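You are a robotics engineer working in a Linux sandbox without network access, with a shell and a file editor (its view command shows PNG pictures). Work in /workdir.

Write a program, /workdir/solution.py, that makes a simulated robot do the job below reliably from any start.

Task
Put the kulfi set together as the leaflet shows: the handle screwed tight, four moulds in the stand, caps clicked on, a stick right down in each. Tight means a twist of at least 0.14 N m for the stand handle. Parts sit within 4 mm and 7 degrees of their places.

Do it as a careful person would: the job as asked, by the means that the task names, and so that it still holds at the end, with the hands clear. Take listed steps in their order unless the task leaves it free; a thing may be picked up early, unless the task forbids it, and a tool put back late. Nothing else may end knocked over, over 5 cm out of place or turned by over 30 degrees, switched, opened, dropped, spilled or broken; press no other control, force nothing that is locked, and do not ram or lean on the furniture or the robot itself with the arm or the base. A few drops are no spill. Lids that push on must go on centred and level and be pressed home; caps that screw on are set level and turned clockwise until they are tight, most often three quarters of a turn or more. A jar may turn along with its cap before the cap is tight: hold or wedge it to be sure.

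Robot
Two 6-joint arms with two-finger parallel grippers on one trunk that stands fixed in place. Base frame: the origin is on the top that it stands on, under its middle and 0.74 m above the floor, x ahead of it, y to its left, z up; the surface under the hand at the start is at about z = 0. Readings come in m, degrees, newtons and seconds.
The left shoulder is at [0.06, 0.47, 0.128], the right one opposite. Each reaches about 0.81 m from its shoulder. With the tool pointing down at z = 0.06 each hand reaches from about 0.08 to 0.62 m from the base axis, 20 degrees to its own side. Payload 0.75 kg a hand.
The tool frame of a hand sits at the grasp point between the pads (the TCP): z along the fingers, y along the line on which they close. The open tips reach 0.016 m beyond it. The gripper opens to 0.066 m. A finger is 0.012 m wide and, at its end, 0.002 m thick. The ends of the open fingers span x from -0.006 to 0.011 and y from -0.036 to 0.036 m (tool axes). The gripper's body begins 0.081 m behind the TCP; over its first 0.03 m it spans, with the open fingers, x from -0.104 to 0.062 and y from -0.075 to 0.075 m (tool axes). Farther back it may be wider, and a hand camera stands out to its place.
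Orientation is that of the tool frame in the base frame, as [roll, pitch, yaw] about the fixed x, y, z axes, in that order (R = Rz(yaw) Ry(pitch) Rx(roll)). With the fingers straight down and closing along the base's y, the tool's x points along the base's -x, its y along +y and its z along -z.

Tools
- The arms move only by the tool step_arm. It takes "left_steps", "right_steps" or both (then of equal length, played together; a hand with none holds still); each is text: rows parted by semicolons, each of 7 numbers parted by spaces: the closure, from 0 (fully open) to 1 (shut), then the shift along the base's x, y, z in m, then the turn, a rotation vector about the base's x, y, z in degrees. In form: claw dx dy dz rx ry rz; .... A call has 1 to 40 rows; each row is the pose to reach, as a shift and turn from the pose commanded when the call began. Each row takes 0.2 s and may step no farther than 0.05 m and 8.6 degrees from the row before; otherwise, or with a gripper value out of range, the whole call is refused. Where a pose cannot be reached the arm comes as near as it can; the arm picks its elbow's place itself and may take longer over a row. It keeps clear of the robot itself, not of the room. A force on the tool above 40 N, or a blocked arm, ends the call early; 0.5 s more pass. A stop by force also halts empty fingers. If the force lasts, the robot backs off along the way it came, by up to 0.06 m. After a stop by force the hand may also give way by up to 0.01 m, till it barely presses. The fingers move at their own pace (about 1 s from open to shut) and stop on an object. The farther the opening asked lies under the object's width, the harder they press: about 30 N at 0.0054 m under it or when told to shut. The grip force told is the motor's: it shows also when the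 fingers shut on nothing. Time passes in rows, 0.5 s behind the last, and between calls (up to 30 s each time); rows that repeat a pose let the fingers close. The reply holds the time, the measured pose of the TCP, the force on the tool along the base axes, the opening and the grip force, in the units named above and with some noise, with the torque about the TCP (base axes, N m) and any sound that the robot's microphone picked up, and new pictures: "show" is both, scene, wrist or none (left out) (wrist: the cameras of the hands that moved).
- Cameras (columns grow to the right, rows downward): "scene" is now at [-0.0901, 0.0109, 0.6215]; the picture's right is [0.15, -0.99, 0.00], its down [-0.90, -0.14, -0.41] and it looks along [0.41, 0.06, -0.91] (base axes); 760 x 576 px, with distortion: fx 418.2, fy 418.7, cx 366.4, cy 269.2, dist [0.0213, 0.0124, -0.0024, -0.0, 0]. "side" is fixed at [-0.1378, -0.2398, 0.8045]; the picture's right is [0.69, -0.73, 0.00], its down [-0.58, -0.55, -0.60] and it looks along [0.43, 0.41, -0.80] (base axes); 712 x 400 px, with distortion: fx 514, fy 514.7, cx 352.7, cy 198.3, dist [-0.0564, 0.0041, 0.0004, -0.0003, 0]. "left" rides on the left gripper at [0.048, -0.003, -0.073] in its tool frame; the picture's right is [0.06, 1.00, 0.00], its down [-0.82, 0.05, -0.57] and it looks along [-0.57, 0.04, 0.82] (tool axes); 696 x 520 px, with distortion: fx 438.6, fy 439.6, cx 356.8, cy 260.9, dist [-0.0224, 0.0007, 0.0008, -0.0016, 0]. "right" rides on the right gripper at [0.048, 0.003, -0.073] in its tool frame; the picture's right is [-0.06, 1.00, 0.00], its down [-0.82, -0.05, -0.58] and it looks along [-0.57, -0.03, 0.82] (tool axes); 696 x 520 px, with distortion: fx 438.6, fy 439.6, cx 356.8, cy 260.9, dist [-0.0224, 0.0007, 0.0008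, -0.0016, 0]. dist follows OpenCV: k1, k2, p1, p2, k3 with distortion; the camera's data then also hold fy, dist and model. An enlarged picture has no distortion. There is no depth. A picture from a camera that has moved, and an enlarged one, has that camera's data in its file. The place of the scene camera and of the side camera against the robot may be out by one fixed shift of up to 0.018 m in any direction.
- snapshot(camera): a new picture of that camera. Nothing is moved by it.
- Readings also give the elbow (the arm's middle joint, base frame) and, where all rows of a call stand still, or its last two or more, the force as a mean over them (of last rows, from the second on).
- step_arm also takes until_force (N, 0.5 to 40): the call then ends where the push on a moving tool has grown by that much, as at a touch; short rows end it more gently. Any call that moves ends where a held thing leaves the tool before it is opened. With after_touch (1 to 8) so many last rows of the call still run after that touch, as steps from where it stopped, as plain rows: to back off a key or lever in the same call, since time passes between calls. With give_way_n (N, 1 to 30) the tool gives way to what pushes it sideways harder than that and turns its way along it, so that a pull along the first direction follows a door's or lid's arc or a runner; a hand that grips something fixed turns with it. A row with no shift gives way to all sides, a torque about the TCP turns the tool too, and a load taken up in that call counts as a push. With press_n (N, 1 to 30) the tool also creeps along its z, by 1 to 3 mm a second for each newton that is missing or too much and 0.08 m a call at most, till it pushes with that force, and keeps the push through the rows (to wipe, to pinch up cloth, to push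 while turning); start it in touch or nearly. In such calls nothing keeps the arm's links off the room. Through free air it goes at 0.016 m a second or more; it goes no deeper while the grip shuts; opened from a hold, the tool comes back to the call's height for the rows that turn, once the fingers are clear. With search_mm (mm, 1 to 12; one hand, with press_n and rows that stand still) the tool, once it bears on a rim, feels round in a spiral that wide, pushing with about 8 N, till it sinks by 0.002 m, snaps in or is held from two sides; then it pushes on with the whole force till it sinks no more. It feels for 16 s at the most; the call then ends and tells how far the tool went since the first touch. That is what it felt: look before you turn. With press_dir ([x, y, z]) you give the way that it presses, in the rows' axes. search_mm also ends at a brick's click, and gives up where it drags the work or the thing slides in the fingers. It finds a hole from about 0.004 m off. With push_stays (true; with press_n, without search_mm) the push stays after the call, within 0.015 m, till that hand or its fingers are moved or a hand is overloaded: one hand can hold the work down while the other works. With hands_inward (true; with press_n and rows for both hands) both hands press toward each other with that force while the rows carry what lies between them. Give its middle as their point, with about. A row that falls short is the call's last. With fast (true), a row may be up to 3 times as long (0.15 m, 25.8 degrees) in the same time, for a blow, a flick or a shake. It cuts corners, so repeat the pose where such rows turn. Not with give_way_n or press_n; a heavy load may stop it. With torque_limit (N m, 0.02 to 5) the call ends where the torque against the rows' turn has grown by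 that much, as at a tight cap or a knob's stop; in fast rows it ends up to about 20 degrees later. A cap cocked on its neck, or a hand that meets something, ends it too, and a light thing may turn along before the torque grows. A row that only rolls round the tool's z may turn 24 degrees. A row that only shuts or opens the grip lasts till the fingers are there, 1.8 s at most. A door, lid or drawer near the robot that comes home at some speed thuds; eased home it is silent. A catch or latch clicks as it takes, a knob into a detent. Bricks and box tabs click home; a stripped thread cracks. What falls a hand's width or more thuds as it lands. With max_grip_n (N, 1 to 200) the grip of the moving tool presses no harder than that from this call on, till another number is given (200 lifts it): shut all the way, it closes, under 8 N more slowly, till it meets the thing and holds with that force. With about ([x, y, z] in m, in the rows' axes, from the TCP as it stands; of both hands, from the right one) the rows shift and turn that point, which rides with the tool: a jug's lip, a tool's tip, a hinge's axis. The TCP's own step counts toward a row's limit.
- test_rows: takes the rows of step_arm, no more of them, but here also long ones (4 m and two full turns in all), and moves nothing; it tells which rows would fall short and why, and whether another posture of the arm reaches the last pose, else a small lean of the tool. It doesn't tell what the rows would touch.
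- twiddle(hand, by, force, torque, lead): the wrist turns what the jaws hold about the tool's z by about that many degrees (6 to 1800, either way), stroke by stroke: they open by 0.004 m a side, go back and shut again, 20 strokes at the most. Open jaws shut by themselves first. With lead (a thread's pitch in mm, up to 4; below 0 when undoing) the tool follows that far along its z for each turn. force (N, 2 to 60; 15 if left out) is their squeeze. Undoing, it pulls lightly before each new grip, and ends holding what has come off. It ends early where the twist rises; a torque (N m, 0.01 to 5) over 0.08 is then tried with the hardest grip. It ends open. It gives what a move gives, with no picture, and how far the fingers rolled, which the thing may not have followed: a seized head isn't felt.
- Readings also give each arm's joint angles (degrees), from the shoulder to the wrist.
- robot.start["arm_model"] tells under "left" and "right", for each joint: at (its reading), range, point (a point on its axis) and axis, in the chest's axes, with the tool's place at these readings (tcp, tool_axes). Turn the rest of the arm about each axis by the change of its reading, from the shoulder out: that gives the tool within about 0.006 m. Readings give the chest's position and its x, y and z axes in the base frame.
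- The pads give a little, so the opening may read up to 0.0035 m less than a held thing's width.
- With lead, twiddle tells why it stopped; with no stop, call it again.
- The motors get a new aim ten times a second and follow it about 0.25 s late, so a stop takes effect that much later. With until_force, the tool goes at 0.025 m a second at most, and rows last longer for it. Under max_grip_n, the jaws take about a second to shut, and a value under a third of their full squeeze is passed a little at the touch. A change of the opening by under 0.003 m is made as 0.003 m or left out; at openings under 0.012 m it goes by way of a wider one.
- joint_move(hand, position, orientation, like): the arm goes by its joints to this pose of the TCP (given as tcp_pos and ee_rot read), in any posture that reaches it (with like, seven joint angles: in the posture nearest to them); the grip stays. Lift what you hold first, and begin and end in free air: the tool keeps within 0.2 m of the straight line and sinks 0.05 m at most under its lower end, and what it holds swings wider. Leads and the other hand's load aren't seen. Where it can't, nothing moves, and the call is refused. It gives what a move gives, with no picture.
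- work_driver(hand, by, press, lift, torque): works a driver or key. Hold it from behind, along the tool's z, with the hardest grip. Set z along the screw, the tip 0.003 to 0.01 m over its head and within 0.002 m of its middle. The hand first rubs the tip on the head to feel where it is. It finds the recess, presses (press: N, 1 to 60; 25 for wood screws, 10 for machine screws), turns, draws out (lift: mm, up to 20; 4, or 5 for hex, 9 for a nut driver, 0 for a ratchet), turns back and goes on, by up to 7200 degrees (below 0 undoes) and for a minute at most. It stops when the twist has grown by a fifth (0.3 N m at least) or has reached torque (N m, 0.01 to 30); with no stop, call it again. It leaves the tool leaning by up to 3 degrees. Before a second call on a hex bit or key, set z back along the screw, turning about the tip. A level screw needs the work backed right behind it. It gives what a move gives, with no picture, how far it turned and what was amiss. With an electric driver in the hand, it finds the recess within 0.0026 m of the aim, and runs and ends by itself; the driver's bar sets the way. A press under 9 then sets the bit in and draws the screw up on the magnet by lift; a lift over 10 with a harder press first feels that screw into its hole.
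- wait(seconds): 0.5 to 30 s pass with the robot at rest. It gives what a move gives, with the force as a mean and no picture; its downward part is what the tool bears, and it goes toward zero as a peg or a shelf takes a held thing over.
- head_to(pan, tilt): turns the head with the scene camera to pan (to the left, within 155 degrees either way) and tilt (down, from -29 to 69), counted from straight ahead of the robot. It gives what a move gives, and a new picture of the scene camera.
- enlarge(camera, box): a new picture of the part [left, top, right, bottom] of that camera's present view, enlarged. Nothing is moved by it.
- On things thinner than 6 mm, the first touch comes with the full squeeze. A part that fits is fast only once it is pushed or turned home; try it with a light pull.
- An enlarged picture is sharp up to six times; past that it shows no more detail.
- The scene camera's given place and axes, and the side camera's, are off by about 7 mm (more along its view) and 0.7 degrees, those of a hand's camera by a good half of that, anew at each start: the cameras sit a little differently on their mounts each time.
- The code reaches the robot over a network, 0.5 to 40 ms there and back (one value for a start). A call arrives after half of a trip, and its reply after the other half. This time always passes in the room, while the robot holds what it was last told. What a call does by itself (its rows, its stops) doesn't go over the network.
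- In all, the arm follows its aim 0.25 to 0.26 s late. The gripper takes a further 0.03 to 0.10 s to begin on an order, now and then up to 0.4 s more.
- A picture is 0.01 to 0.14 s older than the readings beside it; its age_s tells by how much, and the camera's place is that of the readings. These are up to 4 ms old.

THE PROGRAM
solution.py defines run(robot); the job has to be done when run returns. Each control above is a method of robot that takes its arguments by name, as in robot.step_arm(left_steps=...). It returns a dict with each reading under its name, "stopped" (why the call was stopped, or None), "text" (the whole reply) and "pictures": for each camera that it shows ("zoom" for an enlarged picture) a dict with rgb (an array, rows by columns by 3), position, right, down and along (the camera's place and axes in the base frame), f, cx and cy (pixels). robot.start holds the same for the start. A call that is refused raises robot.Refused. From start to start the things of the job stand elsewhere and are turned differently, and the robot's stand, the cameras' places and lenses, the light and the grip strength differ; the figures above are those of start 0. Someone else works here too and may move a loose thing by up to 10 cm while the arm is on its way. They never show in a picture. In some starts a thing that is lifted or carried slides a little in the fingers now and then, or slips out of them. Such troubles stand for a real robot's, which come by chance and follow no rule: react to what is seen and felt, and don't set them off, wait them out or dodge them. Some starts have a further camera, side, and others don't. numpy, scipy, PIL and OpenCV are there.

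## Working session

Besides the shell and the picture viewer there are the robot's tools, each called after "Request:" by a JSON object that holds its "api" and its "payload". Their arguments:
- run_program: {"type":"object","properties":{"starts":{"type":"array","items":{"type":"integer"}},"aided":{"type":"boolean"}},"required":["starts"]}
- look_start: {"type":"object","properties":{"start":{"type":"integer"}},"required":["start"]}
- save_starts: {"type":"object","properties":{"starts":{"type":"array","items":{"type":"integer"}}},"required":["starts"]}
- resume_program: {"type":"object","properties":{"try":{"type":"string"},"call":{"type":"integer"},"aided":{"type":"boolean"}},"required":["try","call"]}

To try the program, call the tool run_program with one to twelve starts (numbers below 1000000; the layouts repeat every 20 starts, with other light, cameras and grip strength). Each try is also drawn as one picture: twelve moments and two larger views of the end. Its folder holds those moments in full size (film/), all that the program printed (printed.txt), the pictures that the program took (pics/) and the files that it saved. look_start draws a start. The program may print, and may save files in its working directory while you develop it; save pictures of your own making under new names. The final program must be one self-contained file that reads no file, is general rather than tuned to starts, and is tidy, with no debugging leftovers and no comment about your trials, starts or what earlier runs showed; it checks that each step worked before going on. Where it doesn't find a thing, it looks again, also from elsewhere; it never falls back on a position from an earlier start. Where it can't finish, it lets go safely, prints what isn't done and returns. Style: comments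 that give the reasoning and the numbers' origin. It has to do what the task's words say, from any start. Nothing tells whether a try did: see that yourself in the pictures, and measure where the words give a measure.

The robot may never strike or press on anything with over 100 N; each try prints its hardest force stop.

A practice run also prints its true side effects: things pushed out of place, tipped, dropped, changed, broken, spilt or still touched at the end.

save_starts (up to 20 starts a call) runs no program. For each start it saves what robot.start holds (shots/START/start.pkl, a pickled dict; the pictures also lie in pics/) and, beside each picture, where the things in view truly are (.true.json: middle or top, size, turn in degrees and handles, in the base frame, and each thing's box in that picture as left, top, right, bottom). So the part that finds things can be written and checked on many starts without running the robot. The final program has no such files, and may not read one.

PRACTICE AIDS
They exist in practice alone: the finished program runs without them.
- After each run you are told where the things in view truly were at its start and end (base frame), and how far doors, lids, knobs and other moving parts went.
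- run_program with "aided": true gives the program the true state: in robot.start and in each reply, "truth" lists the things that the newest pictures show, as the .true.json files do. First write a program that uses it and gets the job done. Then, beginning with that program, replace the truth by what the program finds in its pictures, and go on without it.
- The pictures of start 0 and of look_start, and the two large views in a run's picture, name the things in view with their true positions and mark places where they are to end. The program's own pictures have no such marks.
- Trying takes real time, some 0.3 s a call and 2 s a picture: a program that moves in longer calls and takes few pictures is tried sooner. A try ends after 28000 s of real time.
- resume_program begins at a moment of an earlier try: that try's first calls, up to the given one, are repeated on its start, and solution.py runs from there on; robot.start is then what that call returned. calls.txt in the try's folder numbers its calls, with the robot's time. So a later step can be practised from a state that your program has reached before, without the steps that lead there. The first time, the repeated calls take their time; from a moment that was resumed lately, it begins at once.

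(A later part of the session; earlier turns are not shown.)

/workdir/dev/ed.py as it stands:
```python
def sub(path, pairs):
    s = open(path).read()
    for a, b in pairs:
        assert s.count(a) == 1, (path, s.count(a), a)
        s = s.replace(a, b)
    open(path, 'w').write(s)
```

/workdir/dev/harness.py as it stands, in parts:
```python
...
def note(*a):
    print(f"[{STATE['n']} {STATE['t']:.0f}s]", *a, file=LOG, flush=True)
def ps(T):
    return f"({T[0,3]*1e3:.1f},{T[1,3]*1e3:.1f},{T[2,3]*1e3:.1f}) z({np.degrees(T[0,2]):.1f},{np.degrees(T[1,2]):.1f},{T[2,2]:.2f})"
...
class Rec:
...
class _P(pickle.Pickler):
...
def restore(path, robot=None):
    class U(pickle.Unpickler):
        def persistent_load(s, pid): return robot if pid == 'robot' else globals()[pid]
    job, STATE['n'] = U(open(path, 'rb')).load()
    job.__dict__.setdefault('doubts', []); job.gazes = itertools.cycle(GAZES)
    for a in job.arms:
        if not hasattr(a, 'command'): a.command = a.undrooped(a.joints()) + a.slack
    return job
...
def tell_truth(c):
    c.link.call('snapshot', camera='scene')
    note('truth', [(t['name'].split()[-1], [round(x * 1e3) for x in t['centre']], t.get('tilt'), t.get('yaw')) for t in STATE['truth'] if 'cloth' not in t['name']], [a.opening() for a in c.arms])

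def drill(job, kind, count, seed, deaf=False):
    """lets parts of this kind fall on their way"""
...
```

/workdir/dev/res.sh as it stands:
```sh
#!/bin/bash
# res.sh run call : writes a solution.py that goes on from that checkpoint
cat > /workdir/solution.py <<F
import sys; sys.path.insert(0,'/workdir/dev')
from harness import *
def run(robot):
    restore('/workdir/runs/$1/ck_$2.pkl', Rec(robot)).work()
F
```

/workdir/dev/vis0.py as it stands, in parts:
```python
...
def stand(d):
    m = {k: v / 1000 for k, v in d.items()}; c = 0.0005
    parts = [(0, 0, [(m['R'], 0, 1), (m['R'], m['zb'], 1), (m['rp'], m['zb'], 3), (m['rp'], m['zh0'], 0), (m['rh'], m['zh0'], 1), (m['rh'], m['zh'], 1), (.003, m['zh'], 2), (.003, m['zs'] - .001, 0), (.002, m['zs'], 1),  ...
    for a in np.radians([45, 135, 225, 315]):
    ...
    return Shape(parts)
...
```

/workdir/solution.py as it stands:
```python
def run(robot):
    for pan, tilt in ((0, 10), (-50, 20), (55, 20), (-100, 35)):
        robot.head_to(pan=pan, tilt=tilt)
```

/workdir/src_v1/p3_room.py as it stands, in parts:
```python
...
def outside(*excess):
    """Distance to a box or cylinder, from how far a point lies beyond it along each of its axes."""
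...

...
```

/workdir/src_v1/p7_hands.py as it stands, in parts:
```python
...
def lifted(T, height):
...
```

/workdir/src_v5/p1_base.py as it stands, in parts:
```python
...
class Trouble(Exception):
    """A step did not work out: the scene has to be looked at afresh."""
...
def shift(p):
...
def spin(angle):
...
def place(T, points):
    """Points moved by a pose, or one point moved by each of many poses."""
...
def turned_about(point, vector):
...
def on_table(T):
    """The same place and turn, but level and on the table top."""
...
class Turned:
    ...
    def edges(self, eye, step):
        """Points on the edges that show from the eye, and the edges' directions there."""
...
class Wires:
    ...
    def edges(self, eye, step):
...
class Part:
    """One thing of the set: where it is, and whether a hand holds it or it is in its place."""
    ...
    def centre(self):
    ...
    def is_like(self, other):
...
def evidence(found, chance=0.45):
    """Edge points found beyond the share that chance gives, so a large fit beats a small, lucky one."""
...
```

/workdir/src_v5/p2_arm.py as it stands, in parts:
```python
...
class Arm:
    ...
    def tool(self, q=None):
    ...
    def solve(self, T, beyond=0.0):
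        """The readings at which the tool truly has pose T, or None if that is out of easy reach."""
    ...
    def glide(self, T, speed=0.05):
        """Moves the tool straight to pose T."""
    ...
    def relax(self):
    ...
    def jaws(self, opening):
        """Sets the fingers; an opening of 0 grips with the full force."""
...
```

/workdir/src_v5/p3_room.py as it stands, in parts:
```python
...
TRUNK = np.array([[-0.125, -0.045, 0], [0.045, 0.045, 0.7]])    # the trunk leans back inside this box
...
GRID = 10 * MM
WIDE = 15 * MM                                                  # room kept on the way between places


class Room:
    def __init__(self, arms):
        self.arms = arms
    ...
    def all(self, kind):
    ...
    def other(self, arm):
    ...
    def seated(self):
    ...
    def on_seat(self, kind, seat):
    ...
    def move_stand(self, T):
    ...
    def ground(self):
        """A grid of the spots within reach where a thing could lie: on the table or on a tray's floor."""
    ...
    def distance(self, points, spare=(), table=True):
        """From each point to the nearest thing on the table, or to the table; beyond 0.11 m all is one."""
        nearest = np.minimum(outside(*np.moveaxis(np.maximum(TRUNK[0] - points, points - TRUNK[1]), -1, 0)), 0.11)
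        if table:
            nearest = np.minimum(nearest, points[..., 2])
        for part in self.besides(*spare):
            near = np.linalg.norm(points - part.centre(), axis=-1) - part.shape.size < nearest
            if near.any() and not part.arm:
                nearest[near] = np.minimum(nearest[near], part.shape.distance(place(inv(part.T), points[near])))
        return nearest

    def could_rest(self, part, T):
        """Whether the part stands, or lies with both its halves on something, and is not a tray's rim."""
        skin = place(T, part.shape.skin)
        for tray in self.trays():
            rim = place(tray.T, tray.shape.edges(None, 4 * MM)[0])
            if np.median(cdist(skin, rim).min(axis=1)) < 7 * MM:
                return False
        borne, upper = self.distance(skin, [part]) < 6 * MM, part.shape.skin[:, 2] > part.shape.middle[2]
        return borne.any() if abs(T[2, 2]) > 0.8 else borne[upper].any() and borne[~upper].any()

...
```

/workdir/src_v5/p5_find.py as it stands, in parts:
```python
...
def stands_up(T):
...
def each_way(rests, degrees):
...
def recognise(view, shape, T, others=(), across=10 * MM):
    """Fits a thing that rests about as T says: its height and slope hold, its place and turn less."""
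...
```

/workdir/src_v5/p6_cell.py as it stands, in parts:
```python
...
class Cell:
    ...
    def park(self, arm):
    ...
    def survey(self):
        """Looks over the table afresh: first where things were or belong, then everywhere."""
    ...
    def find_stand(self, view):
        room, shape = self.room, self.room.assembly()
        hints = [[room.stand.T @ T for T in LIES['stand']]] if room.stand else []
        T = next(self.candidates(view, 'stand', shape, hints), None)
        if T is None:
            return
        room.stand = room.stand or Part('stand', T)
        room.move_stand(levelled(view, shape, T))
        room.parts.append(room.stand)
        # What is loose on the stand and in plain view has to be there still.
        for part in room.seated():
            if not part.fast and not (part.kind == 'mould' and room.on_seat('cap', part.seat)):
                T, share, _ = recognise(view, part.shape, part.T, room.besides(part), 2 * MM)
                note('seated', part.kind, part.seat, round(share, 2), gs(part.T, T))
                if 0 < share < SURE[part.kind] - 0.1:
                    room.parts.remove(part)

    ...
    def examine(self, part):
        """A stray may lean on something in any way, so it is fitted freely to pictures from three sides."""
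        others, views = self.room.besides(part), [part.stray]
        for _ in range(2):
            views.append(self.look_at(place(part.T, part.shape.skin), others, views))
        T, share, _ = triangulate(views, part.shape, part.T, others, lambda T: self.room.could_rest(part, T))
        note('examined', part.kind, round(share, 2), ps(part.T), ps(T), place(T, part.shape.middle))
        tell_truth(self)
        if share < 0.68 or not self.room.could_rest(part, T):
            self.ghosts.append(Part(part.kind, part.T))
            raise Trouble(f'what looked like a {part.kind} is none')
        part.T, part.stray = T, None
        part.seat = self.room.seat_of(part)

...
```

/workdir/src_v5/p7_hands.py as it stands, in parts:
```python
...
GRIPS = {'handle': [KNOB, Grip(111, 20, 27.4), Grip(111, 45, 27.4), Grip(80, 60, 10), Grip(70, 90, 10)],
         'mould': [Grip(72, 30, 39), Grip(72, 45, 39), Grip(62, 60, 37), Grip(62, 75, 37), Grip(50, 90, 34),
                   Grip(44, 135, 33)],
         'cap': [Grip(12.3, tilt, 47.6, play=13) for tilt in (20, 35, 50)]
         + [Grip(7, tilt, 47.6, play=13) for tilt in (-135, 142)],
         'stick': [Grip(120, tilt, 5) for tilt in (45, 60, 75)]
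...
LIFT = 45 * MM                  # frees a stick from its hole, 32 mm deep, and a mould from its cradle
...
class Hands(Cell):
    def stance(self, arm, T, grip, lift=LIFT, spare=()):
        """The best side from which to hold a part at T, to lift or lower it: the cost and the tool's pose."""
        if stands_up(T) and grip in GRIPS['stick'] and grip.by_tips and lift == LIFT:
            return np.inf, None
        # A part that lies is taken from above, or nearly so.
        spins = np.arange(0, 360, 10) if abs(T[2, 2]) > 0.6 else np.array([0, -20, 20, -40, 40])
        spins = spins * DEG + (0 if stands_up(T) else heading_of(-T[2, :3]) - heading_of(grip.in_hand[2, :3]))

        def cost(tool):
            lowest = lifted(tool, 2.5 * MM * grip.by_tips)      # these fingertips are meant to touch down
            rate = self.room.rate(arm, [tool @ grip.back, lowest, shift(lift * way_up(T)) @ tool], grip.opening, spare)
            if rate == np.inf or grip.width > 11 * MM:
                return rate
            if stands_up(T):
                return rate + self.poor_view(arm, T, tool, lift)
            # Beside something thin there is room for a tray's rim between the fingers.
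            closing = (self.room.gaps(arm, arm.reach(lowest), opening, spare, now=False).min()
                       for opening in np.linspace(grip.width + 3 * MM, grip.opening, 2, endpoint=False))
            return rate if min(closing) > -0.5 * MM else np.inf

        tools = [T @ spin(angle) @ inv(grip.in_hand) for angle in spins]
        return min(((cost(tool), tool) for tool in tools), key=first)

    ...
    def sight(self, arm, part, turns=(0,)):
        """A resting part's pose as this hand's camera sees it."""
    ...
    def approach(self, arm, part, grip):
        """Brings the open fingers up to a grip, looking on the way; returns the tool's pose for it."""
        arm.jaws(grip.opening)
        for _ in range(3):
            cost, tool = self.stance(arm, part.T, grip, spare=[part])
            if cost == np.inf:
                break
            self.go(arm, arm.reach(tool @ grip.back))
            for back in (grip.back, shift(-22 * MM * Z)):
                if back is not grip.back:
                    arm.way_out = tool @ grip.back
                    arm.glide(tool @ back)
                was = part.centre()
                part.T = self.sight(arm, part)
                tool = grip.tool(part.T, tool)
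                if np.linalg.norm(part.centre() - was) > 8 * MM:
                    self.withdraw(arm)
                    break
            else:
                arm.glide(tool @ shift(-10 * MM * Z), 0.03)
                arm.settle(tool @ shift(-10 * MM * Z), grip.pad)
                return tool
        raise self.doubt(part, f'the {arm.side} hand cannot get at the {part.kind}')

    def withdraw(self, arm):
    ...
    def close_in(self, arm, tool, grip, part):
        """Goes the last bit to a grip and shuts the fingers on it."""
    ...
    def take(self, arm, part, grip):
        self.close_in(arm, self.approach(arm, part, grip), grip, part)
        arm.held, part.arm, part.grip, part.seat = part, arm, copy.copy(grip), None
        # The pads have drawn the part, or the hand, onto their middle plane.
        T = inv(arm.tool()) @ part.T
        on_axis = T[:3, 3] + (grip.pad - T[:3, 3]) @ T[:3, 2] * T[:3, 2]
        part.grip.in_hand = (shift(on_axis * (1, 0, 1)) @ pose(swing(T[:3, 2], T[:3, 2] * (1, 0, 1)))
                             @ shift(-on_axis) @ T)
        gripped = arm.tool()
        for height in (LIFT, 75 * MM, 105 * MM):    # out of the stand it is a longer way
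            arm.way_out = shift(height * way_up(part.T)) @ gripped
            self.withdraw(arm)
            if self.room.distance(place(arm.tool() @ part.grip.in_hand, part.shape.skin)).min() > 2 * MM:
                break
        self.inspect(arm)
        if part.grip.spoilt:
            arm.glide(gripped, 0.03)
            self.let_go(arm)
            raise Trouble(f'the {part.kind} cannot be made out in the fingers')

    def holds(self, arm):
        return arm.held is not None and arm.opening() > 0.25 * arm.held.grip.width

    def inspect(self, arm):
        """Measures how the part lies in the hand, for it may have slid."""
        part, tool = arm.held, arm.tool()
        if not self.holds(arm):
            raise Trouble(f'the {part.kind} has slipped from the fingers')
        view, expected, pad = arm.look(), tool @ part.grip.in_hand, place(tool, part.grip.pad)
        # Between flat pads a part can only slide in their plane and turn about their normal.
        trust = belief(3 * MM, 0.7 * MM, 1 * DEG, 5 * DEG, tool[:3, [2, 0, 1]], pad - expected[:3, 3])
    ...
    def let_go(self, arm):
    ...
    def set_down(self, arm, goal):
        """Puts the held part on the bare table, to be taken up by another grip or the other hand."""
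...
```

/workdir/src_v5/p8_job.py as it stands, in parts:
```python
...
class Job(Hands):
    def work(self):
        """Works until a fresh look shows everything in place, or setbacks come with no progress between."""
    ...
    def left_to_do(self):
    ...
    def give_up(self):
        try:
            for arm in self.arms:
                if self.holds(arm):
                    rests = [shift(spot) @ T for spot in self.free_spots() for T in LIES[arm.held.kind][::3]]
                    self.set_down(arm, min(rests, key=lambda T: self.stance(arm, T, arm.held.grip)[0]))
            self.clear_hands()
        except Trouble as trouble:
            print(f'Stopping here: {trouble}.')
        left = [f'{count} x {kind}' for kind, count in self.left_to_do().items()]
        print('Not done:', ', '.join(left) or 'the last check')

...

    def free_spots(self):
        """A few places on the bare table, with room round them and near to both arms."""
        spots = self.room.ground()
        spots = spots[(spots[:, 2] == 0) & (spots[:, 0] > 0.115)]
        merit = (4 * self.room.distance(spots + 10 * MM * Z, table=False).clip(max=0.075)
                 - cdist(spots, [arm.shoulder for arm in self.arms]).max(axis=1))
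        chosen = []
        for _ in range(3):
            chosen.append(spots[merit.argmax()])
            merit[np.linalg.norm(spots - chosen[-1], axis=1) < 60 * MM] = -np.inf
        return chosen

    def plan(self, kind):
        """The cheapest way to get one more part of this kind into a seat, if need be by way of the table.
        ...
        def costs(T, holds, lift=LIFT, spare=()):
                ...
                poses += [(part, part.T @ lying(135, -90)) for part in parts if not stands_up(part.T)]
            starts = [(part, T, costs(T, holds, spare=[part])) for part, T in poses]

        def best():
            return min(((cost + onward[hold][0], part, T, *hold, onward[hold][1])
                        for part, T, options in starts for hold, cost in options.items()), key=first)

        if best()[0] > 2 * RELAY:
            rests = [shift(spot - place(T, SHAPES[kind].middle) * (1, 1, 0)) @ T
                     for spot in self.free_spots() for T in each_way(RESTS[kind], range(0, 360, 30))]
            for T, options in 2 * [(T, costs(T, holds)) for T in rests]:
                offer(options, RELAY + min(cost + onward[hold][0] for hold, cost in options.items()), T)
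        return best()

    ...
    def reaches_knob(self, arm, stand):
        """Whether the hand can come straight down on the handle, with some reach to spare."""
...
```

```bash
cd /workdir; python - <<'P'
import sys; sys.path.insert(0,'dev')
from ed import sub
sub('src/p3_room.py',[
("""WIDE = 15 * MM                                                  # room kept on the way between places
""","""WIDE = 15 * MM                                                  # room kept on the way between places
# The table stands in a corner, under a shelf. The arms keep within the width that they need at
# rest, below the head, and so little beyond the leaflet's middle that they miss the wall behind it.
FARTHEST_ASIDE, HIGHEST, PAST_LEAFLET = 0.65, 0.63, 0.1
"""),
('''        """From each point to the nearest thing on the table, or to the table; beyond 0.11 m all is one."""
        nearest = np.minimum(outside(*np.moveaxis(np.maximum(TRUNK[0] - points, points - TRUNK[1]), -1, 0)), 0.11)
''','''        """From each point to the nearest thing or wall, or to the table; beyond 0.11 m all is one."""
        back = min((leaflet.centre()[0] + PAST_LEAFLET for leaflet in self.all('leaflet')), default=np.inf)
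        nearest = np.minimum(outside(*np.moveaxis(np.maximum(TRUNK[0] - points, points - TRUNK[1]), -1, 0)),
                             ((back, FARTHEST_ASIDE, HIGHEST) - np.abs(points)).min(axis=-1)).clip(max=0.11)
'''),
])
sub('src/p6_cell.py',[
("""        room.stand = room.stand or Part('stand', T)
""","""        room.stand = room.stand or Part('stand', T)
        # A quarter turn changes its looks by little: that has to be worth more than a stick's edges.
        unturned = max((T @ spin(a * DEG) for a in (0, 90, 180, 270)), key=lambda U: U[:3, 0] @ room.stand.T[:3, 0])
        if evidence(recognise(view, shape, unturned)) > evidence(recognise(view, shape, T)) - 20:
            T = unturned
"""),
("""        if share < 0.68 or not self.room.could_rest(part, T):
""","""        if share < 0.68 or not self.room.could_rest(part, T) or any(
                Part(part.kind, T).is_like(other) for other in others if not other.stray):
"""),
])
sub('src/p7_hands.py',[
("""        if stands_up(T) and grip in GRIPS['stick'] and grip.by_tips and lift == LIFT:
            return np.inf, None
""","""        # The very fingertips are for picking up what lies right on something.
        if grip in GRIPS['stick'] and grip.by_tips and lift == LIFT:
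            if self.room.distance(place(T @ inv(grip.in_hand), [grip.pad]), spare)[0] > 6 * MM:
                return np.inf, None
"""),
("""        self.let_go(arm)
        part.T = self.sight(arm, part)
""","""        self.let_go(arm)
        part.T = self.sight(arm, part)

    def put_aside(self, arm):
        \"\"\"Frees a hand whatever its hold: if the fingers are in the way, it lets go just above the table.\"\"\"
        rests = self.room.rests(arm.held.kind)
        for height in np.arange(0, 33, 8) * MM:
            cost, goal = min(((self.stance(arm, lifted(T, height), arm.held.grip)[0], lifted(T, height))
                              for T in rests), key=first)
            if cost < np.inf:
                return self.set_down(arm, goal)
        raise Trouble(f'there is nowhere to put the {arm.held.kind} down')
"""),
])
sub('src/p8_job.py',[
("""                    rests = [shift(spot) @ T for spot in self.free_spots() for T in LIES[arm.held.kind][::3]]
                    self.set_down(arm, min(rests, key=lambda T: self.stance(arm, T, arm.held.grip)[0]))
""","""                    self.put_aside(arm)
"""),
('''    def free_spots(self):
        """A few places on the bare table, with room round them and near to both arms."""
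        spots = self.room.ground()
        spots = spots[(spots[:, 2] == 0) & (spots[:, 0] > 0.115)]
        merit = (4 * self.room.distance(spots + 10 * MM * Z, table=False).clip(max=0.075)
                 - cdist(spots, [arm.shoulder for arm in self.arms]).max(axis=1))
        chosen = []
        for _ in range(3):
            chosen.append(spots[merit.argmax()])
            merit[np.linalg.norm(spots - chosen[-1], axis=1) < 60 * MM] = -np.inf
        return chosen

''',''),
("""            rests = [shift(spot - place(T, SHAPES[kind].middle) * (1, 1, 0)) @ T
                     for spot in self.free_spots() for T in each_way(RESTS[kind], range(0, 360, 30))]
            for T, options in 2 * [(T, costs(T, holds)) for T in rests]:
""","""            for T, options in 2 * [(T, costs(T, holds)) for T in room.rests(kind)]:
"""),
("""        if cost == np.inf:
            raise Trouble(f'no hand can bring a {kind} to the stand')
""","""        if cost == np.inf and part.arm:
            return self.put_aside(part.arm)
        if cost == np.inf:
            raise Trouble(f'no hand can bring a {kind} to the stand')
"""),
])
sub('src/p3_room.py',[
('''    def could_rest(self, part, T):
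''','''    def rests(self, kind):
        """Poses for a part at a few places on the bare table, with room round them and near to both arms."""
        spots = self.ground()
        spots = spots[(spots[:, 2] == 0) & (spots[:, 0] > 0.115)]
        merit = (4 * self.distance(spots + 10 * MM * Z, table=False).clip(max=0.075)
                 - cdist(spots, [arm.shoulder for arm in self.arms]).max(axis=1))
        chosen = []
        for _ in range(3):
            chosen.append(spots[merit.argmax()])
            merit[np.linalg.norm(spots - chosen[-1], axis=1) < 60 * MM] = -np.inf
        return [shift(spot - place(T, SHAPES[kind].middle) * (1, 1, 0)) @ T
                for spot in chosen for T in each_way(RESTS[kind], range(0, 360, 30))]

    def could_rest(self, part, T):
'''),
])
P
grep -n "free_spots\|stance(" src/*.py; python dev/build.py; cat dev/mock.py | head -60; cat dev/s5.py
```

```text
src/p1_base.py:158:    def distance(self, points):
src/p1_base.py:240:    def distance(self, points):
src/p3_room.py:101:    def distance(self, points, spare=(), table=True):
src/p3_room.py:111:                nearest[near] = np.minimum(nearest[near], part.shape.distance(place(inv(part.T), points[near])))
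src/p3_room.py:118:        merit = (4 * self.distance(spots + 10 * MM * Z, table=False).clip(max=0.075)
src/p3_room.py:134:        borne, upper = self.distance(skin, [part]) < 6 * MM, part.shape.skin[:, 2] > part.shape.middle[2]
src/p3_room.py:148:        apart = self.distance(centres, spare)
src/p7_hands.py:52:    def stance(self, arm, T, grip, lift=LIFT, spare=()):
src/p7_hands.py:56:            if self.room.distance(place(T @ inv(grip.in_hand), [grip.pad]), spare)[0] > 6 * MM:
src/p7_hands.py:86:        free = min((cdist(ray, centres[0]) - radii).min(), self.room.distance(ray).min())
src/p7_hands.py:106:            cost, tool = self.stance(arm, part.T, grip, spare=[part])
src/p7_hands.py:162:            if self.room.distance(place(arm.tool() @ part.grip.in_hand, part.shape.skin)).min() > 2 * MM:
src/p7_hands.py:198:        cost, tool = self.stance(arm, goal, arm.held.grip, hover)
src/p7_hands.py:244:            cost, goal = min(((self.stance(arm, lifted(T, height), arm.held.grip)[0], lifted(T, height))
src/p8_job.py:112:            return {(arm, grip): self.stance(arm, T, grip, lift, spare)[0] for arm, grip in holds}
src/p8_job.py:143:        note('PLAN', kind, round(cost, 1), ps(T), arm.side, round(np.degrees(np.arccos(-grip.in_hand[2, 2]))), goal if isinstance(goal, int) else goal is not None and ps(goal))
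src/p8_job.py:151:        if isinstance(goal, int):
src/p8_job.py:219:        cost, arm, grip = min(((self.stance(arm, part.T, grip, spare=[part])[0], arm, grip)
src/p8_job.py:266:        arm = min(self.arms, key=lambda arm: self.stance(arm, handle.T, KNOB, 0, [handle])[0])
src/p8_job.py:299:                    and room.distance(way, [stand, *room.seated()], table=False).min() > 4 * MM):
src/p8_job.py:304:        cost, tool, arm, grip = min(((*self.stance(arm, T, grip, 0), arm, grip) for arm in self.arms
2197 lines; long: []
# kinematic stand-in for the simulator: no pictures, perception stubbed; runs the whole job on a layout's true places
import sys; sys.path.insert(0, '/workdir/dev')
import harness as H
from harness import *
class Mock:
    class Refused(Exception): pass
    def __init__(s, start): s.start = start; s.r = {k: v for k, v in start.items() if k != 'pictures'}; s.t = 0; s.n = 0; s.turned = 0
    def bind(s, job): s.job = job; s.cmd = {a.side: a.chain(a.command)[0] for a in job.arms}
    def reply(s, **k): s.n += 1; STATE['n'] = s.n; STATE['t'] = s.t; s.r = {**s.r, 'stopped': None, 'text': 'heard: snap', 'time_s': s.t, **k}; return s.r
    def step_arm(s, **k):
        out = {}
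        for a in s.job.arms:
            if a.side + '_steps' not in k: continue
            rows = np.array([r.split() for r in k[a.side + '_steps'].split(';')], float); s.t += .5 + .2 * len(rows)
            assert len(rows) <= 40
            P = [np.eye(4)] + [nudge(np.eye(4), r[1:] * np.repeat([1, DEG], 3)) for r in rows]
            for A, B in zip(P, P[1:]): g = gap(A, B); assert np.linalg.norm(g[:3]) <= .05 and np.linalg.norm(g[3:]) <= 8.6 * DEG, g
            s.cmd[a.side] = nudge(s.cmd[a.side], rows[-1, 1:] * np.repeat([1, DEG], 3))
            q = a.solve(s.cmd[a.side], 14 * DEG); assert q is not None
            q = q + DROOP * a.weight_torques(q); old = a.joints(); q = np.clip(old, q - a.stiction(q), q + a.stiction(q))
            if s.contact: q = np.r_[s.contact[0][:5], q[5]]
            T = a.chain(q)[0]; w = OPEN * (1 - rows[-1, 0])
            if rows[-1, 0] > .99: w = s.width; s.turned += abs(q[5] - old[5]) if s.contact else 0
            out.update({a.side + '_tcp_pos': T[:3, 3], a.side + '_ee_rot': Rotation.from_matrix(T[:3, :3]).as_euler('xyz', degrees=True), a.side + '_joint angles': np.insert(np.degrees(q), 2, 0), a.side + '_gripper_width': w, a.side + '_ft_torque': [0, 0, .4 if s.turned > 7 and w < .03 else .1]})
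        return s.reply(**out)
    contact = None; width = 0
    def joint_move(s, hand, position, orientation, like):
        s.cmd[hand] = pose(Rotation.from_euler('xyz', orientation, degrees=True).as_matrix(), position); return s.reply()
    def __getattr__(s, name): return lambda **k: s.reply()
def layout(n):
    th = {}
    for f in glob.glob(f'/workdir/shots/{n}/pics/*.true.json'):
        for t in json.load(open(f))['things']: th[(t['name'], tuple(t['centre']))] = t
    things = list(th.values()); parts = true_parts(things); get = lambda name: next((t for t in things if t['name'] == name), None)
    lv = lambda t: shift([*t['centre'][:2], 0]) @ spin((t['yaw'] + 90) * DEG)
    tray = lv(get('cap tray')); parts.append(Part('cap tray', tray))
    m = [p for p in parts if p.kind == 'mould']; parts.append(Part('mould tray', shift(np.mean([p.centre() for p in m], axis=0) * (1, 1, 0)) @ spin(heading_of(m[0].T[:3, 2]))))
    L = get('kulfi leaflet'); parts.append(Part('leaflet', (lv(L) @ shift([-.098, 0, 0]) if L else shift([tray[0, 3] + .16, tray[1, 3] + .12, 0])) @ lying(3, 60)))
    for p in parts:
        if p.kind == 'stand': p.T = on_table(p.T)
    return parts
def make(n, change=None):
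    robot = Mock(pickle.load(open(f'/workdir/shots/{n}/start.pkl', 'rb'))); job = Job(robot); robot.bind(job)
    job.room.parts = layout(n); job.room.stand = job.room.all('stand')[0]; job.calibrated = True
    if change: change(job)
    class Hd:
        def __init__(s, link): s.whole = s; s.T = shift([-.09, .01, .62])
    H.Head = Hd; H.compare = H.checkpoint = H.tell_truth = lambda *a, **k: None
    Hands.sight = lambda s, arm, part, *a, **k: part.T
    def inspect(s, arm): arm.held.T = arm.tool() @ arm.held.grip.in_hand
    Hands.inspect = inspect; Cell.survey = lambda s: None; Cell.watch_stand = lambda s: 0
    Job.aim = lambda s, arm, seat: s.room.seat_pose(arm.held.kind, seat)
    if not hasattr(Hands, '_close_in'): Hands._close_in, Arm._press, Arm._roll = Hands.close_in, Arm.press, Arm.roll
    def close_in(s, arm, tool, grip, name): robot.width = grip.width - .001; s._close_in(arm, tool, grip, name)
    def press(s, force, T): robot.contact = [s.reach(T)]; r = s._press(force, T); robot.contact = None; return r
    def roll(s, to, force=0): robot.contact = [s.joints()] if force else None; r = s._roll(to, force); robot.contact = None; return r
    Hands.close_in, Arm.press, Arm.roll = close_in, press, roll
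    return job
if __name__ == '__main__':
    for n in map(int, sys.argv[1:]):
# chain of all surveys of a run, redone offline with the present code
from pic import *
import harness
def surveys(run): return sorted(int(f.split('truth')[-1][:-4]) for f in glob.glob(f'/workdir/runs/{run}/truth*.pkl') if os.path.exists(f.replace('truth', 'ck_')))
runs = [r for a in sys.argv[1:] if a != '-v' for r in sorted(os.path.basename(p) for p in glob.glob('/workdir/runs/' + a.split(':')[0]))]
upto = max([int(a.split(':')[1]) for a in sys.argv[1:] if ':' in a] + [0]) or 10 ** 9
if '-v' in sys.argv: harness.LOG = sys.stdout
for run in runs:
    state = None, []; out = []
    for n in surveys(run)[:9]:
        if n > upto: break
        try: job = restore(f'/workdir/runs/{run}/ck_{n}.pkl')
        except Exception as e: out.append(f'{n}:{e!r}'); break
        truth = true_parts(pickle.load(open(f'/workdir/runs/{run}/truth{n}.pkl', 'rb'))); room = job.room
        view = job.overview; view.changed = None; job.head_view = lambda *a: view
        job.earlier, job.homes = state; job.ghosts, job.doubts = [], []
        def err(p): return min(([round(x * 1e3) for x in p.centre() - q.centre()] for q in truth if q.kind == p.kind), key=np.linalg.norm, default=[99])
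        room.parts = [p for p in room.parts if p.arm or p.kind == 'stand' or (p.seat is not None and np.linalg.norm(err(p)) < 20)]
        if not job.homes: room.parts = [room.stand]
        try: job.survey()
        except Trouble as t: out.append(f'{n}:{t}'); continue
        state = job.earlier, job.homes
        bad = [(p.kind, err(p), 'stray' if p.stray else p.seat) for p in room.parts if p.kind in SEATS and not p.arm and (p.stray or np.linalg.norm(err(p)) > 14)]
        missing = {k: c - len(room.all(k)) for k, c in COUNTS.items() if c != len(room.all(k))}
        out.append(f'{n}' + (f'{bad}'.replace(' ', '') if bad else '') + (f' MISSING{missing}' if missing else ''))
    print(run, ' '.join(out), flush=True)
```

```bash
cd /workdir; tail -12 dev/mock.py; ls shots | tr '\n' ' '; (timeout 560 python dev/mock.py 0 1 2 3 4 5 6 7 8 9 > /tmp/mock_a.txt 2>&1 &  timeout 560 python dev/mock.py 10 11 12 13 14 15 16 17 18 19 > /tmp/mock_b.txt 2>&1; wait); cut -c1-200 /tmp/mock_a.txt /tmp/mock_b.txt | tail -50
```

```text
    def roll(s, to, force=0): robot.contact = [s.joints()] if force else None; r = s._roll(to, force); robot.contact = None; return r
    Hands.close_in, Arm.press, Arm.roll = close_in, press, roll
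    return job
if __name__ == '__main__':
    for n in map(int, sys.argv[1:]):
        out = []
        def note_(*a):
            if a[0] == 'PLAN': out.append(f"{a[1][0]}{a[2]}{a[4][0].upper()}{a[5]}>{a[6] if isinstance(a[6], int) else 'T'}")
            if a[0] == 'gripped' and a[1] == 'stand': out.append('DRAG')
            if a[0] == 'TROUBLE': out.append('!')
        H.note = note_; job = make(n); t = time.time(); job.work()
        print(n, job.room.stand.T[:2, 3].round(2), f'{time.time() - t:.0f}s cpu {STATE["t"]:.0f}s {STATE["n"]}', *out, flush=True)
0 1 10 11 12 13 14 15 16 17 18 19 2 3 4 5 6 7 8 9 Traceback (most recent call last):
  File "/workdir/dev/mock.py", line 66, in <module>
    H.note = note_; job = make(n); t = time.time(); job.work()
                                                    ~~~~~~~~^^
  File "/workdir/src/p8_job.py", line 20, in work
    self.take_stock()
    ~~~~~~~~~~~~~~~^^
  File "/workdir/src/p8_job.py", line 56, in take_stock
    self.begin()
    ~~~~~~~~~~^^
  File "/workdir/src/p6_cell.py", line 48, in begin
    self.head = Head(self.link, *next(self.gazes))
                ~~~~^^^^^^^^^^^^^^^^^^^^^^^^^^^^^^
TypeError: make.<locals>.Hd.__init__() takes 2 positional arguments but 4 were given
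Traceback (most recent call last):
  File "/workdir/dev/mock.py", line 66, in <module>
    H.note = note_; job = make(n); t = time.time(); job.work()
                                                    ~~~~~~~~^^
  File "/workdir/src/p8_job.py", line 20, in work
    self.take_stock()
    ~~~~~~~~~~~~~~~^^
  File "/workdir/src/p8_job.py", line 56, in take_stock
    self.begin()
    ~~~~~~~~~~^^
  File "/workdir/src/p6_cell.py", line 48, in begin
    self.head = Head(self.link, *next(self.gazes))
                ~~~~^^^^^^^^^^^^^^^^^^^^^^^^^^^^^^
TypeError: make.<locals>.Hd.__init__() takes 2 positional arguments but 4 were given
```

```bash
cd /workdir; sed -i 's/def __init__(s, link): s.whole = s/def __init__(s, link, *a): s.whole = s/' dev/mock.py; (timeout 560 python dev/mock.py 0 1 2 3 4 5 6 7 8 9 > /tmp/mock_a.txt 2>&1 &  timeout 560 python dev/mock.py 10 11 12 13 14 15 16 17 18 19 > /tmp/mock_b.txt 2>&1; wait); cut -c1-200 /tmp/mock_a.txt /tmp/mock_b.txt | tail -50
```

```text
0 [0.31 0.11] 100s cpu 652s 358 h6.7R45>T h0.4L0>0 m2.5L60>1 m2.5L75>2 m8.0L90>T m0.9R45>3 m8.9L60>T m1.1R45>0 c2.1L20>1 c2.1R35>3 c2.2L20>2 c2.8R50>0 s0.6R45>3 s0.9R60>0 s1.0L45>1 s1.1L45>2
1 [0.32 0.19] 82s cpu 614s 344 h6.7R45>T h0.3L0>0 m2.6L60>3 m2.7L60>1 m3.3L75>2 m9.3L90>T m2.2R45>0 c2.0L20>1 c2.0L20>3 c2.2L20>2 c3.4R50>0 s0.7L45>3 s0.8L45>2 s1.3R75>0 s6.6L45>1
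2 [ 0.35 -0.05] 88s cpu 630s 364 h1.5R0>0 m2.4L75>2 m3.1L60>1 m7.8L90>T m0.8R45>0 m8.1L90>T m0.7R45>3 c1.8R20>3 c2.0R35>0 c2.1R35>2 c4.4L50>1 s0.4R45>3 s0.5R45>0 s0.7R45>2 s3.0R45>1
3 [0.3  0.07] 88s cpu 607s 337 h6.9R45>T h0.6L0>0 m2.5L60>1 m2.6L60>2 m2.8L75>3 m8.3L90>T m0.9R45>0 c1.9R20>3 c2.1R35>0 c2.4L20>2 c3.0L20>1 s0.5R45>0 s0.6R45>3 s1.4R45>2 s7.0L60>1
4 [0.31 0.06] 107s cpu 640s 350 h6.9R20>T h0.7L0>0 m2.4L75>3 m2.5L60>2 m8.1L90>T m1.1R45>0 m8.2L90>T m1.1R45>1 c1.9R20>0 c2.2R35>1 c2.4L20>2 c2.8R35>3 s0.5R45>0 s0.7R45>1 s0.9R45>3 s1.6L60>2
5 [0.36 0.19] 74s cpu 616s 338 h6.7R45>T h0.4L0>0 m2.5L75>3 m2.6L60>1 m3.2L75>2 m9.8L90>T m2.7R60>0 c2.0L20>3 c2.1L20>1 c2.3L20>2 c4.0R50>0 s0.7L45>3 s0.9L45>2 s1.5R75>0 s5.4L60>1
10 [0.31 0.05] 102s cpu 636s 348 h7.1R45>T h0.8L0>0 m2.4L75>2 m2.5L60>1 m8.1L90>T m0.8R45>0 m8.2L90>T m0.8R45>3 c1.9R20>3 c2.1R35>0 c2.4L20>1 c2.9R35>2 s0.5R45>3 s0.6R45>0 s0.8R45>2 s1.6L60>1
11 [ 0.36 -0.06] 69s cpu 594s 345 h1.2R0>0 m2.5L75>2 m3.2L60>1 m6.3L60>3 m8.1L90>T m0.7R45>0 c1.8R20>3 c2.0R35>0 c2.1R35>2 c4.4L50>1 s0.4R45>3 s0.5R45>0 s0.7R45>2 s2.4R45>1
12 [0.35 0.13] 80s cpu 630s 333 h6.8R20>T h0.5L0>0 m2.5L75>3 m2.6L60>1 m2.8L75>2 m8.5L90>T m1.6R45>0 c2.2L20>1 c2.3R35>3 c2.5L20>2 c2.9R50>0 s0.7R60>3 s1.0R60>0 s1.1L60>2 s2.0L60>1
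13 [0.25 0.03] 98s cpu 605s 325 h3.2R0>0 m2.4L60>1 m2.7L60>2 m8.6L60>T m0.6R30>0 m8.9L75>T m0.7R30>3 c1.8R20>3 c2.0R35>0 c2.7R20>2 c3.0L35>1 s0.6R45>0 s2.8R45>1 s5.5R45>3 s9.6R45>2
14 [0.32 0.17] 83s cpu 628s 356 h6.7R45>T h0.3L0>0 m2.5L75>3 m2.5L60>1 m2.9L60>2 m8.8L90>T m1.8R45>0 c2.0L20>1 c2.0L20>3 c2.2L20>2 c3.1R50>0 s0.7L45>3 s0.8L45>2 s1.1R60>0 s5.3L45>1
15 [0.3  0.06] 100s cpu 646s 356 h6.9R45>T h0.6L0>0 m2.4L75>2 m2.5L60>1 m8.1L90>T m0.8R45>3 m8.5L90>T m1.3R45>0 c1.9R20>3 c2.2R35>0 c2.4L20>1 c2.7R35>2 s0.5R45>3 s0.6R45>0 s0.9R45>2 s1.6L60>1
```

```bash
cd /workdir; (timeout 560 python dev/mock.py 8 9 6 7 > /tmp/mock_a.txt 2>&1 &  timeout 560 python dev/mock.py 18 16 17 19 > /tmp/mock_b.txt 2>&1; wait); cut -c1-220 /tmp/mock_a.txt /tmp/mock_b.txt | tail -50
```

```text
8 [0.26 0.04] 99s cpu 643s 347 h7.0R20>T h0.7L0>0 m2.4L60>1 m2.6L60>2 m8.6L90>T m1.0R45>0 m9.0L90>T m1.3R45>3 c1.8R20>3 c2.0R35>0 c2.7L35>1 c3.8R20>2 s0.6R45>0 s2.2R60>1 s4.8R45>3 s6.9L75>2
9 [0.36 0.1 ] 68s cpu 602s 321 h7.0R20>T h0.7L0>0 m2.4L75>3 m2.5L75>2 m3.4L75>1 m8.2L90>T m1.3R45>0 c2.2R35>3 c2.2L20>1 c2.6L20>2 c2.8R50>0 s0.6R60>3 s0.8R60>0 s1.1L60>2 s1.3L60>1
6 [0.32 0.05] 72s cpu 608s 345 h7.1R20>T h0.9L0>0 m2.4L75>2 m2.5L60>1 m3.6L75>3 m8.3L90>T m0.9R45>0 c1.9R20>3 c2.1R35>0 c2.4L20>2 c3.2L20>1 s0.5R45>3 s0.6R45>0 s1.0R45>2 s2.0L60>1
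7 [0.37 0.06] 64s cpu 617s 345 h7.7R20>T h1.5L0>0 m2.4L75>3 m2.5L75>2 m2.9L75>1 m7.9L90>T m1.0R45>0 c2.0R20>3 c2.2R35>0 c2.5L20>2 c4.0L35>1 s0.5R45>3 s0.6R45>0 s1.0R60>2 s4.0L75>1
18 [0.35 0.05] 80s cpu 665s 357 DRAG h7.8R20>T h1.6L0>0 m2.4L75>2 m2.8L60>1 m3.9L75>3 m8.1L90>T m1.0R45>0 c1.9R20>3 c2.1R35>0 c3.0L35>1 c3.5R35>2 s0.5R45>3 s0.6R45>0 s1.0R45>2 s4.6L75>1
16 [0.37 0.19] 66s cpu 614s 334 h6.7R45>T h0.4L0>0 m2.5L75>3 m2.6L60>1 m3.2L75>2 m9.8L90>T m2.8R60>0 c2.0L20>3 c2.1L20>1 c2.3L20>2 c4.1R50>0 s0.7L45>3 s0.9L45>2 s1.5R75>0 s7.4L60>1
17 [0.37 0.09] 68s cpu 625s 358 h7.1R20>T h0.9L0>0 m2.4L75>3 m2.5L75>2 m4.0L60>1 m8.1L90>T m1.1R45>0 c2.1R35>3 c2.5R35>0 c2.6L35>1 c3.0L35>2 s0.6R45>3 s0.8R60>0 s1.2R60>2 s3.4L75>1
19 [0.3  0.07] 70s cpu 613s 350 h6.9R45>T h0.5L0>0 m2.5L75>2 m2.5L60>1 m3.1L75>3 m8.2L90>T m0.9R45>0 c1.9R20>3 c2.1R35>0 c2.4L20>1 c2.9L35>2 s0.5R45>3 s0.6R45>0 s1.1R45>2 s2.8L60>1
```

```bash
cd /workdir; cat > dev/q1.py <<'P'
# redo a survey at a checkpoint from the state of the checkpoint before, and show which seats hold sticks
from pic import *
import harness
run='027_start255'
prev=restore(f'/workdir/runs/{run}/ck_700.pkl'); print([(p.seat,ps(p.T)) for p in prev.room.all('stick') if p.seat is not None])
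for n in (723,759,827,854,863):
    job=restore(f'/workdir/runs/{run}/ck_{n}.pkl'); view=job.overview
    prev=restore(f'/workdir/runs/{run}/ck_700.pkl'); prev.head_view=lambda *a: view
    prev.survey(); print(n,[(p.seat,ps(p.T)) for p in prev.room.all('stick') if p.seat is not None])
P
ls runs/027_start255/ck_* | sed 's/.*ck_//' | tr '\n' ' '; cd dev; timeout 500 python q1.py
```

```text
124.pkl 234.pkl 243.pkl 266.pkl 293.pkl 317.pkl 336.pkl 363.pkl 372.pkl 395.pkl 411.pkl 434.pkl 448.pkl 470.pkl 487.pkl 512.pkl 526.pkl 535.pkl 562.pkl 587.pkl 594.pkl 626.pkl 633.pkl 661.pkl 67.pkl 686.pkl 693.pkl 700.pkl 723.pkl 730.pkl 737.pkl 759.pkl 766.pkl 773.pkl 827.pkl 836.pkl 845.pkl 854.pkl 863.pkl 872.pkl 881.pkl 90.pkl [(2, '(261.9,32.4,8.4) z(-0.0,0.0,1.00)'), (3, '(334.0,29.6,8.4) z(-0.0,0.0,1.00)')]
723 [(2, '(261.9,32.5,8.4) z(-0.0,0.0,1.00)'), (3, '(334.0,29.6,8.4) z(-0.0,0.0,1.00)')]
759 [(2, '(261.9,32.4,8.4) z(-0.0,0.0,1.00)'), (3, '(334.0,29.6,8.4) z(-0.0,0.0,1.00)')]
827 [(2, '(262.0,32.4,8.4) z(-0.0,0.0,1.00)'), (3, '(334.0,29.6,8.4) z(-0.0,0.0,1.00)')]
854 [(2, '(262.0,32.5,8.4) z(-0.0,0.0,1.00)'), (3, '(334.1,29.7,8.4) z(-0.0,0.0,1.00)')]
863 [(2, '(262.0,32.4,8.4) z(-0.0,0.0,1.00)'), (3, '(334.1,29.7,8.4) z(-0.0,0.0,1.00)')]
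```

```bash
cd /workdir; bash dev/res.sh 027_start255 700; cat solution.py
```

```text
import sys; sys.path.insert(0,'/workdir/dev')
from harness import *
def run(robot):
    restore('/workdir/runs/027_start255/ck_700.pkl', Rec(robot)).work()
```

Request:
{"api": "resume_program", "payload": {"try": "027_start255", "call": 700, "aided": true}}

```text
start 255: the program ran to its end; ended at 1355 s after 95 calls; force stops 0; side effects: none; picture: runs/029_start255/film.png
truly, at the start (base frame, m): kulfi stand middle [0.3, 0.064, 0.032], turned -77.0 degrees; kulfi mould middle [0.246, 0.325, 0.03], turned -90.0 degrees; kulfi stick middle [0.215, -0.23, 0.072], turned -90.0 degrees; kulfi mould middle [0.246, 0.245, 0.03], turned -90.0 degrees; kulfi stick middle [0.26, -0.232, 0.072], turned -90.0 degrees; kulfi mould middle [0.374, 0.325, 0.03], turned -90.0 degrees; kulfi stick middle [0.303, -0.23, 0.072], turned -90.0 degrees; kulfi mould middle [0.374, 0.245, 0.03], turned -90.0 degrees; kulfi stick middle [0.35, -0.23, 0.072], turned -90.0 degrees; mould cap middle [0.217, -0.095, 0.015], turned -90.0 degrees; mould cap middle [0.279, -0.15, 0.015], turned -90.0 degrees; mould cap middle [0.341, -0.095, 0.015], turned -90.0 degrees; mould cap middle [0.403, -0.15, 0.015], turned -90.0 degrees; stand handle middle [0.408, -0.23, 0.065], turned -90.0 degrees; cap tray middle [0.31, -0.165, 0.018], turned -90.0 degrees; mould tray middle [0.31, 0.285, 0.013], turned -90.0 degrees
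truly, at the end (base frame, m): kulfi stand middle [0.297, 0.068, 0.032], turned -92.0 degrees; kulfi mould middle [0.335, 0.102, 0.048], turned 156.0 degrees; kulfi stick middle [0.262, 0.104, 0.076], turned 168.0 degrees; kulfi mould middle [0.259, 0.034, 0.048], turned -116.0 degrees; kulfi stick middle [0.331, 0.03, 0.076], turned -99.0 degrees; kulfi mould middle [0.262, 0.104, 0.048], turned -92.0 degrees; kulfi stick middle [0.335, 0.101, 0.076], turned 49.0 degrees; kulfi mould middle [0.331, 0.031, 0.048], turned 3.0 degrees; kulfi stick middle [0.26, 0.033, 0.075], turned -80.0 degrees; mould cap middle [0.335, 0.102, 0.093], turned -163.0 degrees; mould cap middle [0.331, 0.031, 0.093], turned 36.0 degrees; mould cap middle [0.262, 0.104, 0.093], turned -52.0 degrees; mould cap middle [0.259, 0.034, 0.093], turned 1.0 degrees; stand handle middle [0.297, 0.068, 0.115], turned -47.0 degrees; mould tray middle [0.31, 0.285, 0.013], turned -90.0 degrees; roti cloth middle [0.156, 0.781, 0.013], its own corners [[0.08, 0.786, 0.001], [0.156, 0.828, 0.001], [0.282, 0.832, 0.001], [0.169, 0.731, 0.001]], 30% lying open
```

```bash
cd /workdir; cat > solution.py <<'F'
import sys; sys.path.insert(0,'/workdir/dev')
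from harness import *
def run(robot):
    job = restore('/workdir/runs/027_start255/ck_827.pkl', Rec(robot))
    job.give_up(); tell_truth(job)
F
```

```text
(no output)
```

Request:
{"api": "resume_program", "payload": {"try": "027_start255", "call": 827, "aided": true}}

```text
start 255: the program ran to its end; ended at 1454 s after 15 calls; force stops 0; side effects: none; picture: runs/030_start255/film.png
truly, at the start (base frame, m): kulfi stand middle [0.3, 0.064, 0.032], turned -77.0 degrees; kulfi mould middle [0.246, 0.325, 0.03], turned -90.0 degrees; kulfi stick middle [0.215, -0.23, 0.072], turned -90.0 degrees; kulfi mould middle [0.246, 0.245, 0.03], turned -90.0 degrees; kulfi stick middle [0.26, -0.232, 0.072], turned -90.0 degrees; kulfi mould middle [0.374, 0.325, 0.03], turned -90.0 degrees; kulfi stick middle [0.303, -0.23, 0.072], turned -90.0 degrees; kulfi mould middle [0.374, 0.245, 0.03], turned -90.0 degrees; kulfi stick middle [0.35, -0.23, 0.072], turned -90.0 degrees; mould cap middle [0.217, -0.095, 0.015], turned -90.0 degrees; mould cap middle [0.279, -0.15, 0.015], turned -90.0 degrees; mould cap middle [0.341, -0.095, 0.015], turned -90.0 degrees; mould cap middle [0.403, -0.15, 0.015], turned -90.0 degrees; stand handle middle [0.408, -0.23, 0.065], turned -90.0 degrees; cap tray middle [0.31, -0.165, 0.018], turned -90.0 degrees; mould tray middle [0.31, 0.285, 0.013], turned -90.0 degrees
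truly, at the end (base frame, m): kulfi stand middle [0.297, 0.068, 0.032], turned -92.0 degrees; kulfi mould middle [0.335, 0.103, 0.048], turned 156.0 degrees; kulfi stick middle [0.253, -0.005, 0.063], turned -133.0 degrees; kulfi mould middle [0.259, 0.034, 0.048], turned -116.0 degrees; kulfi stick middle [0.332, 0.03, 0.075], turned -99.0 degrees; kulfi mould middle [0.261, 0.105, 0.048], turned -92.0 degrees; kulfi stick middle [0.118, -0.002, 0.002], turned -150.0 degrees; kulfi mould middle [0.332, 0.031, 0.048], turned -3.0 degrees; kulfi stick middle [0.26, 0.033, 0.075], turned -80.0 degrees; mould cap middle [0.335, 0.103, 0.093], turned -164.0 degrees; mould cap middle [0.332, 0.031, 0.093], turned 30.0 degrees; mould cap middle [0.261, 0.105, 0.093], turned -52.0 degrees; mould cap middle [0.259, 0.034, 0.093], turned 1.0 degrees; stand handle middle [0.297, 0.068, 0.115], turned -47.0 degrees; mould tray middle [0.31, 0.285, 0.013], turned -90.0 degrees; roti cloth middle [0.156, 0.781, 0.013], its own corners [[0.08, 0.786, 0.001], [0.156, 0.828, 0.001], [0.282, 0.832, 0.001], [0.169, 0.731, 0.001]], 30% lying open
Not done: 2 x stick
```

```bash
cd /workdir; grep -l "cap is not where it was" runs/02[2-7]_start*/printed.txt | sed 's/.*_start//; s/\/.*//' | awk '{printf "%d(%d) ", $1, $1%20}'; echo; grep -h "Looking again" runs/02[2346]_start*/printed.txt | sort | uniq -c; cat >> dev/harness.py <<'P'

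def shove(job, seed):
    """moves the stand by its handle now and then, without the program knowing"""
    rng = np.random.default_rng(seed); when = set(rng.choice(np.arange(1, 12), 3, replace=False).tolist()); _next = Job.next_step
    def next_step(s, kind):
        room = s.room; done = 12 - sum(s.left_to_do().values()); handle = room.on_seat('handle', 0)
        if done in when and handle and handle.fast and not any(a.held for a in s.arms):
            when.discard(done)
            for _ in range(300):
                off = np.r_[rng.uniform(-0.1, 0.1, 2), 0]; turn = rng.uniform(-30, 30) * DEG
                way = np.concatenate([place(room.stand.T, STAND.skin) + t * off for t in (0.25, 0.5, 0.75, 1)])
                arms = [a for a in s.arms if s.reaches_knob(a, room.stand.T) and s.reaches_knob(a, shift(off) @ room.stand.T) and s.stance(a, handle.T, KNOB, 0, [handle])[0] < np.inf]
                if 0.03 < np.linalg.norm(off) < 0.1 and room.stand.T[0, 3] + off[0] > 0.2 and arms and room.distance(way, [room.stand, *room.seated()], table=False).min() > 6 * MM: break
            else: note('no shove'); return _next(s, kind)
            arm = arms[0]; old = room.stand.T; H = handle.T
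            s.close_in(arm, s.approach(arm, handle, KNOB), KNOB, handle); T = arm.tool()
            for t in (1, -1, 0):
                goal = shift(off) @ turned_about(T[:3, 3], t * turn * Z) @ T
                if arm.solve(lifted(goal, 0.04)) is not None: break
            arm.glide(lifted(T, 6 * MM), 0.02); arm.glide(lifted(goal, 6 * MM), 0.03); arm.glide(goal, 0.02); arm.relax(); arm.jaws(KNOB.opening)
            arm.way_out = arm.tool() @ KNOB.back; s.withdraw(arm); handle.T = H
            room.move_stand(on_table(goal @ inv(T) @ old)); s.park(arm); room.move_stand(old)
            note('SHOVED', done, off.round(3), round(t * turn / DEG)); tell_truth(s)
        return _next(s, kind)
    Job.next_step = next_step
P
cat > dev/drill2.sh <<'E'
#!/bin/bash
cat > /workdir/solution.py <<G
import sys; sys.path.insert(0,'/workdir/dev')
from harness import *
def run(robot):
    job = Job(Rec(robot)); n = int(os.getcwd().split('start')[-1].split('/')[0])
    if n % 2 == 0: shove(job, n)
    else: drill(job, ['mould', 'stick'][n // 2 % 2], 3, n)
    job.work()
G
E
bash dev/drill2.sh
```

```text
101(1) 120(0) 212(12) 216(16) 135(15) 145(5) 250(10) 252(12) 
      4 Looking again: a handle is nowhere to be seen.
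     17 Looking again: drill.
      3 Looking again: no hand can bring a cap to the stand.
      2 Looking again: no hand can bring a handle to the stand.
      9 Looking again: no hand can bring a mould to the stand.
      4 Looking again: the cap is not where it was.
      1 Looking again: the cap sits askew.
     10 Looking again: the fingers closed to 0 mm on the stick.
      4 Looking again: the handle is not where it was.
      3 Looking again: the left arm finds no free way.
      4 Looking again: the mould is not where it was.
      2 Looking again: the mould sits askew.
      2 Looking again: the right hand cannot get at the stick.
      2 Looking again: the stick is not where it was.
      1 Looking again: what looked like a mould is none.
```

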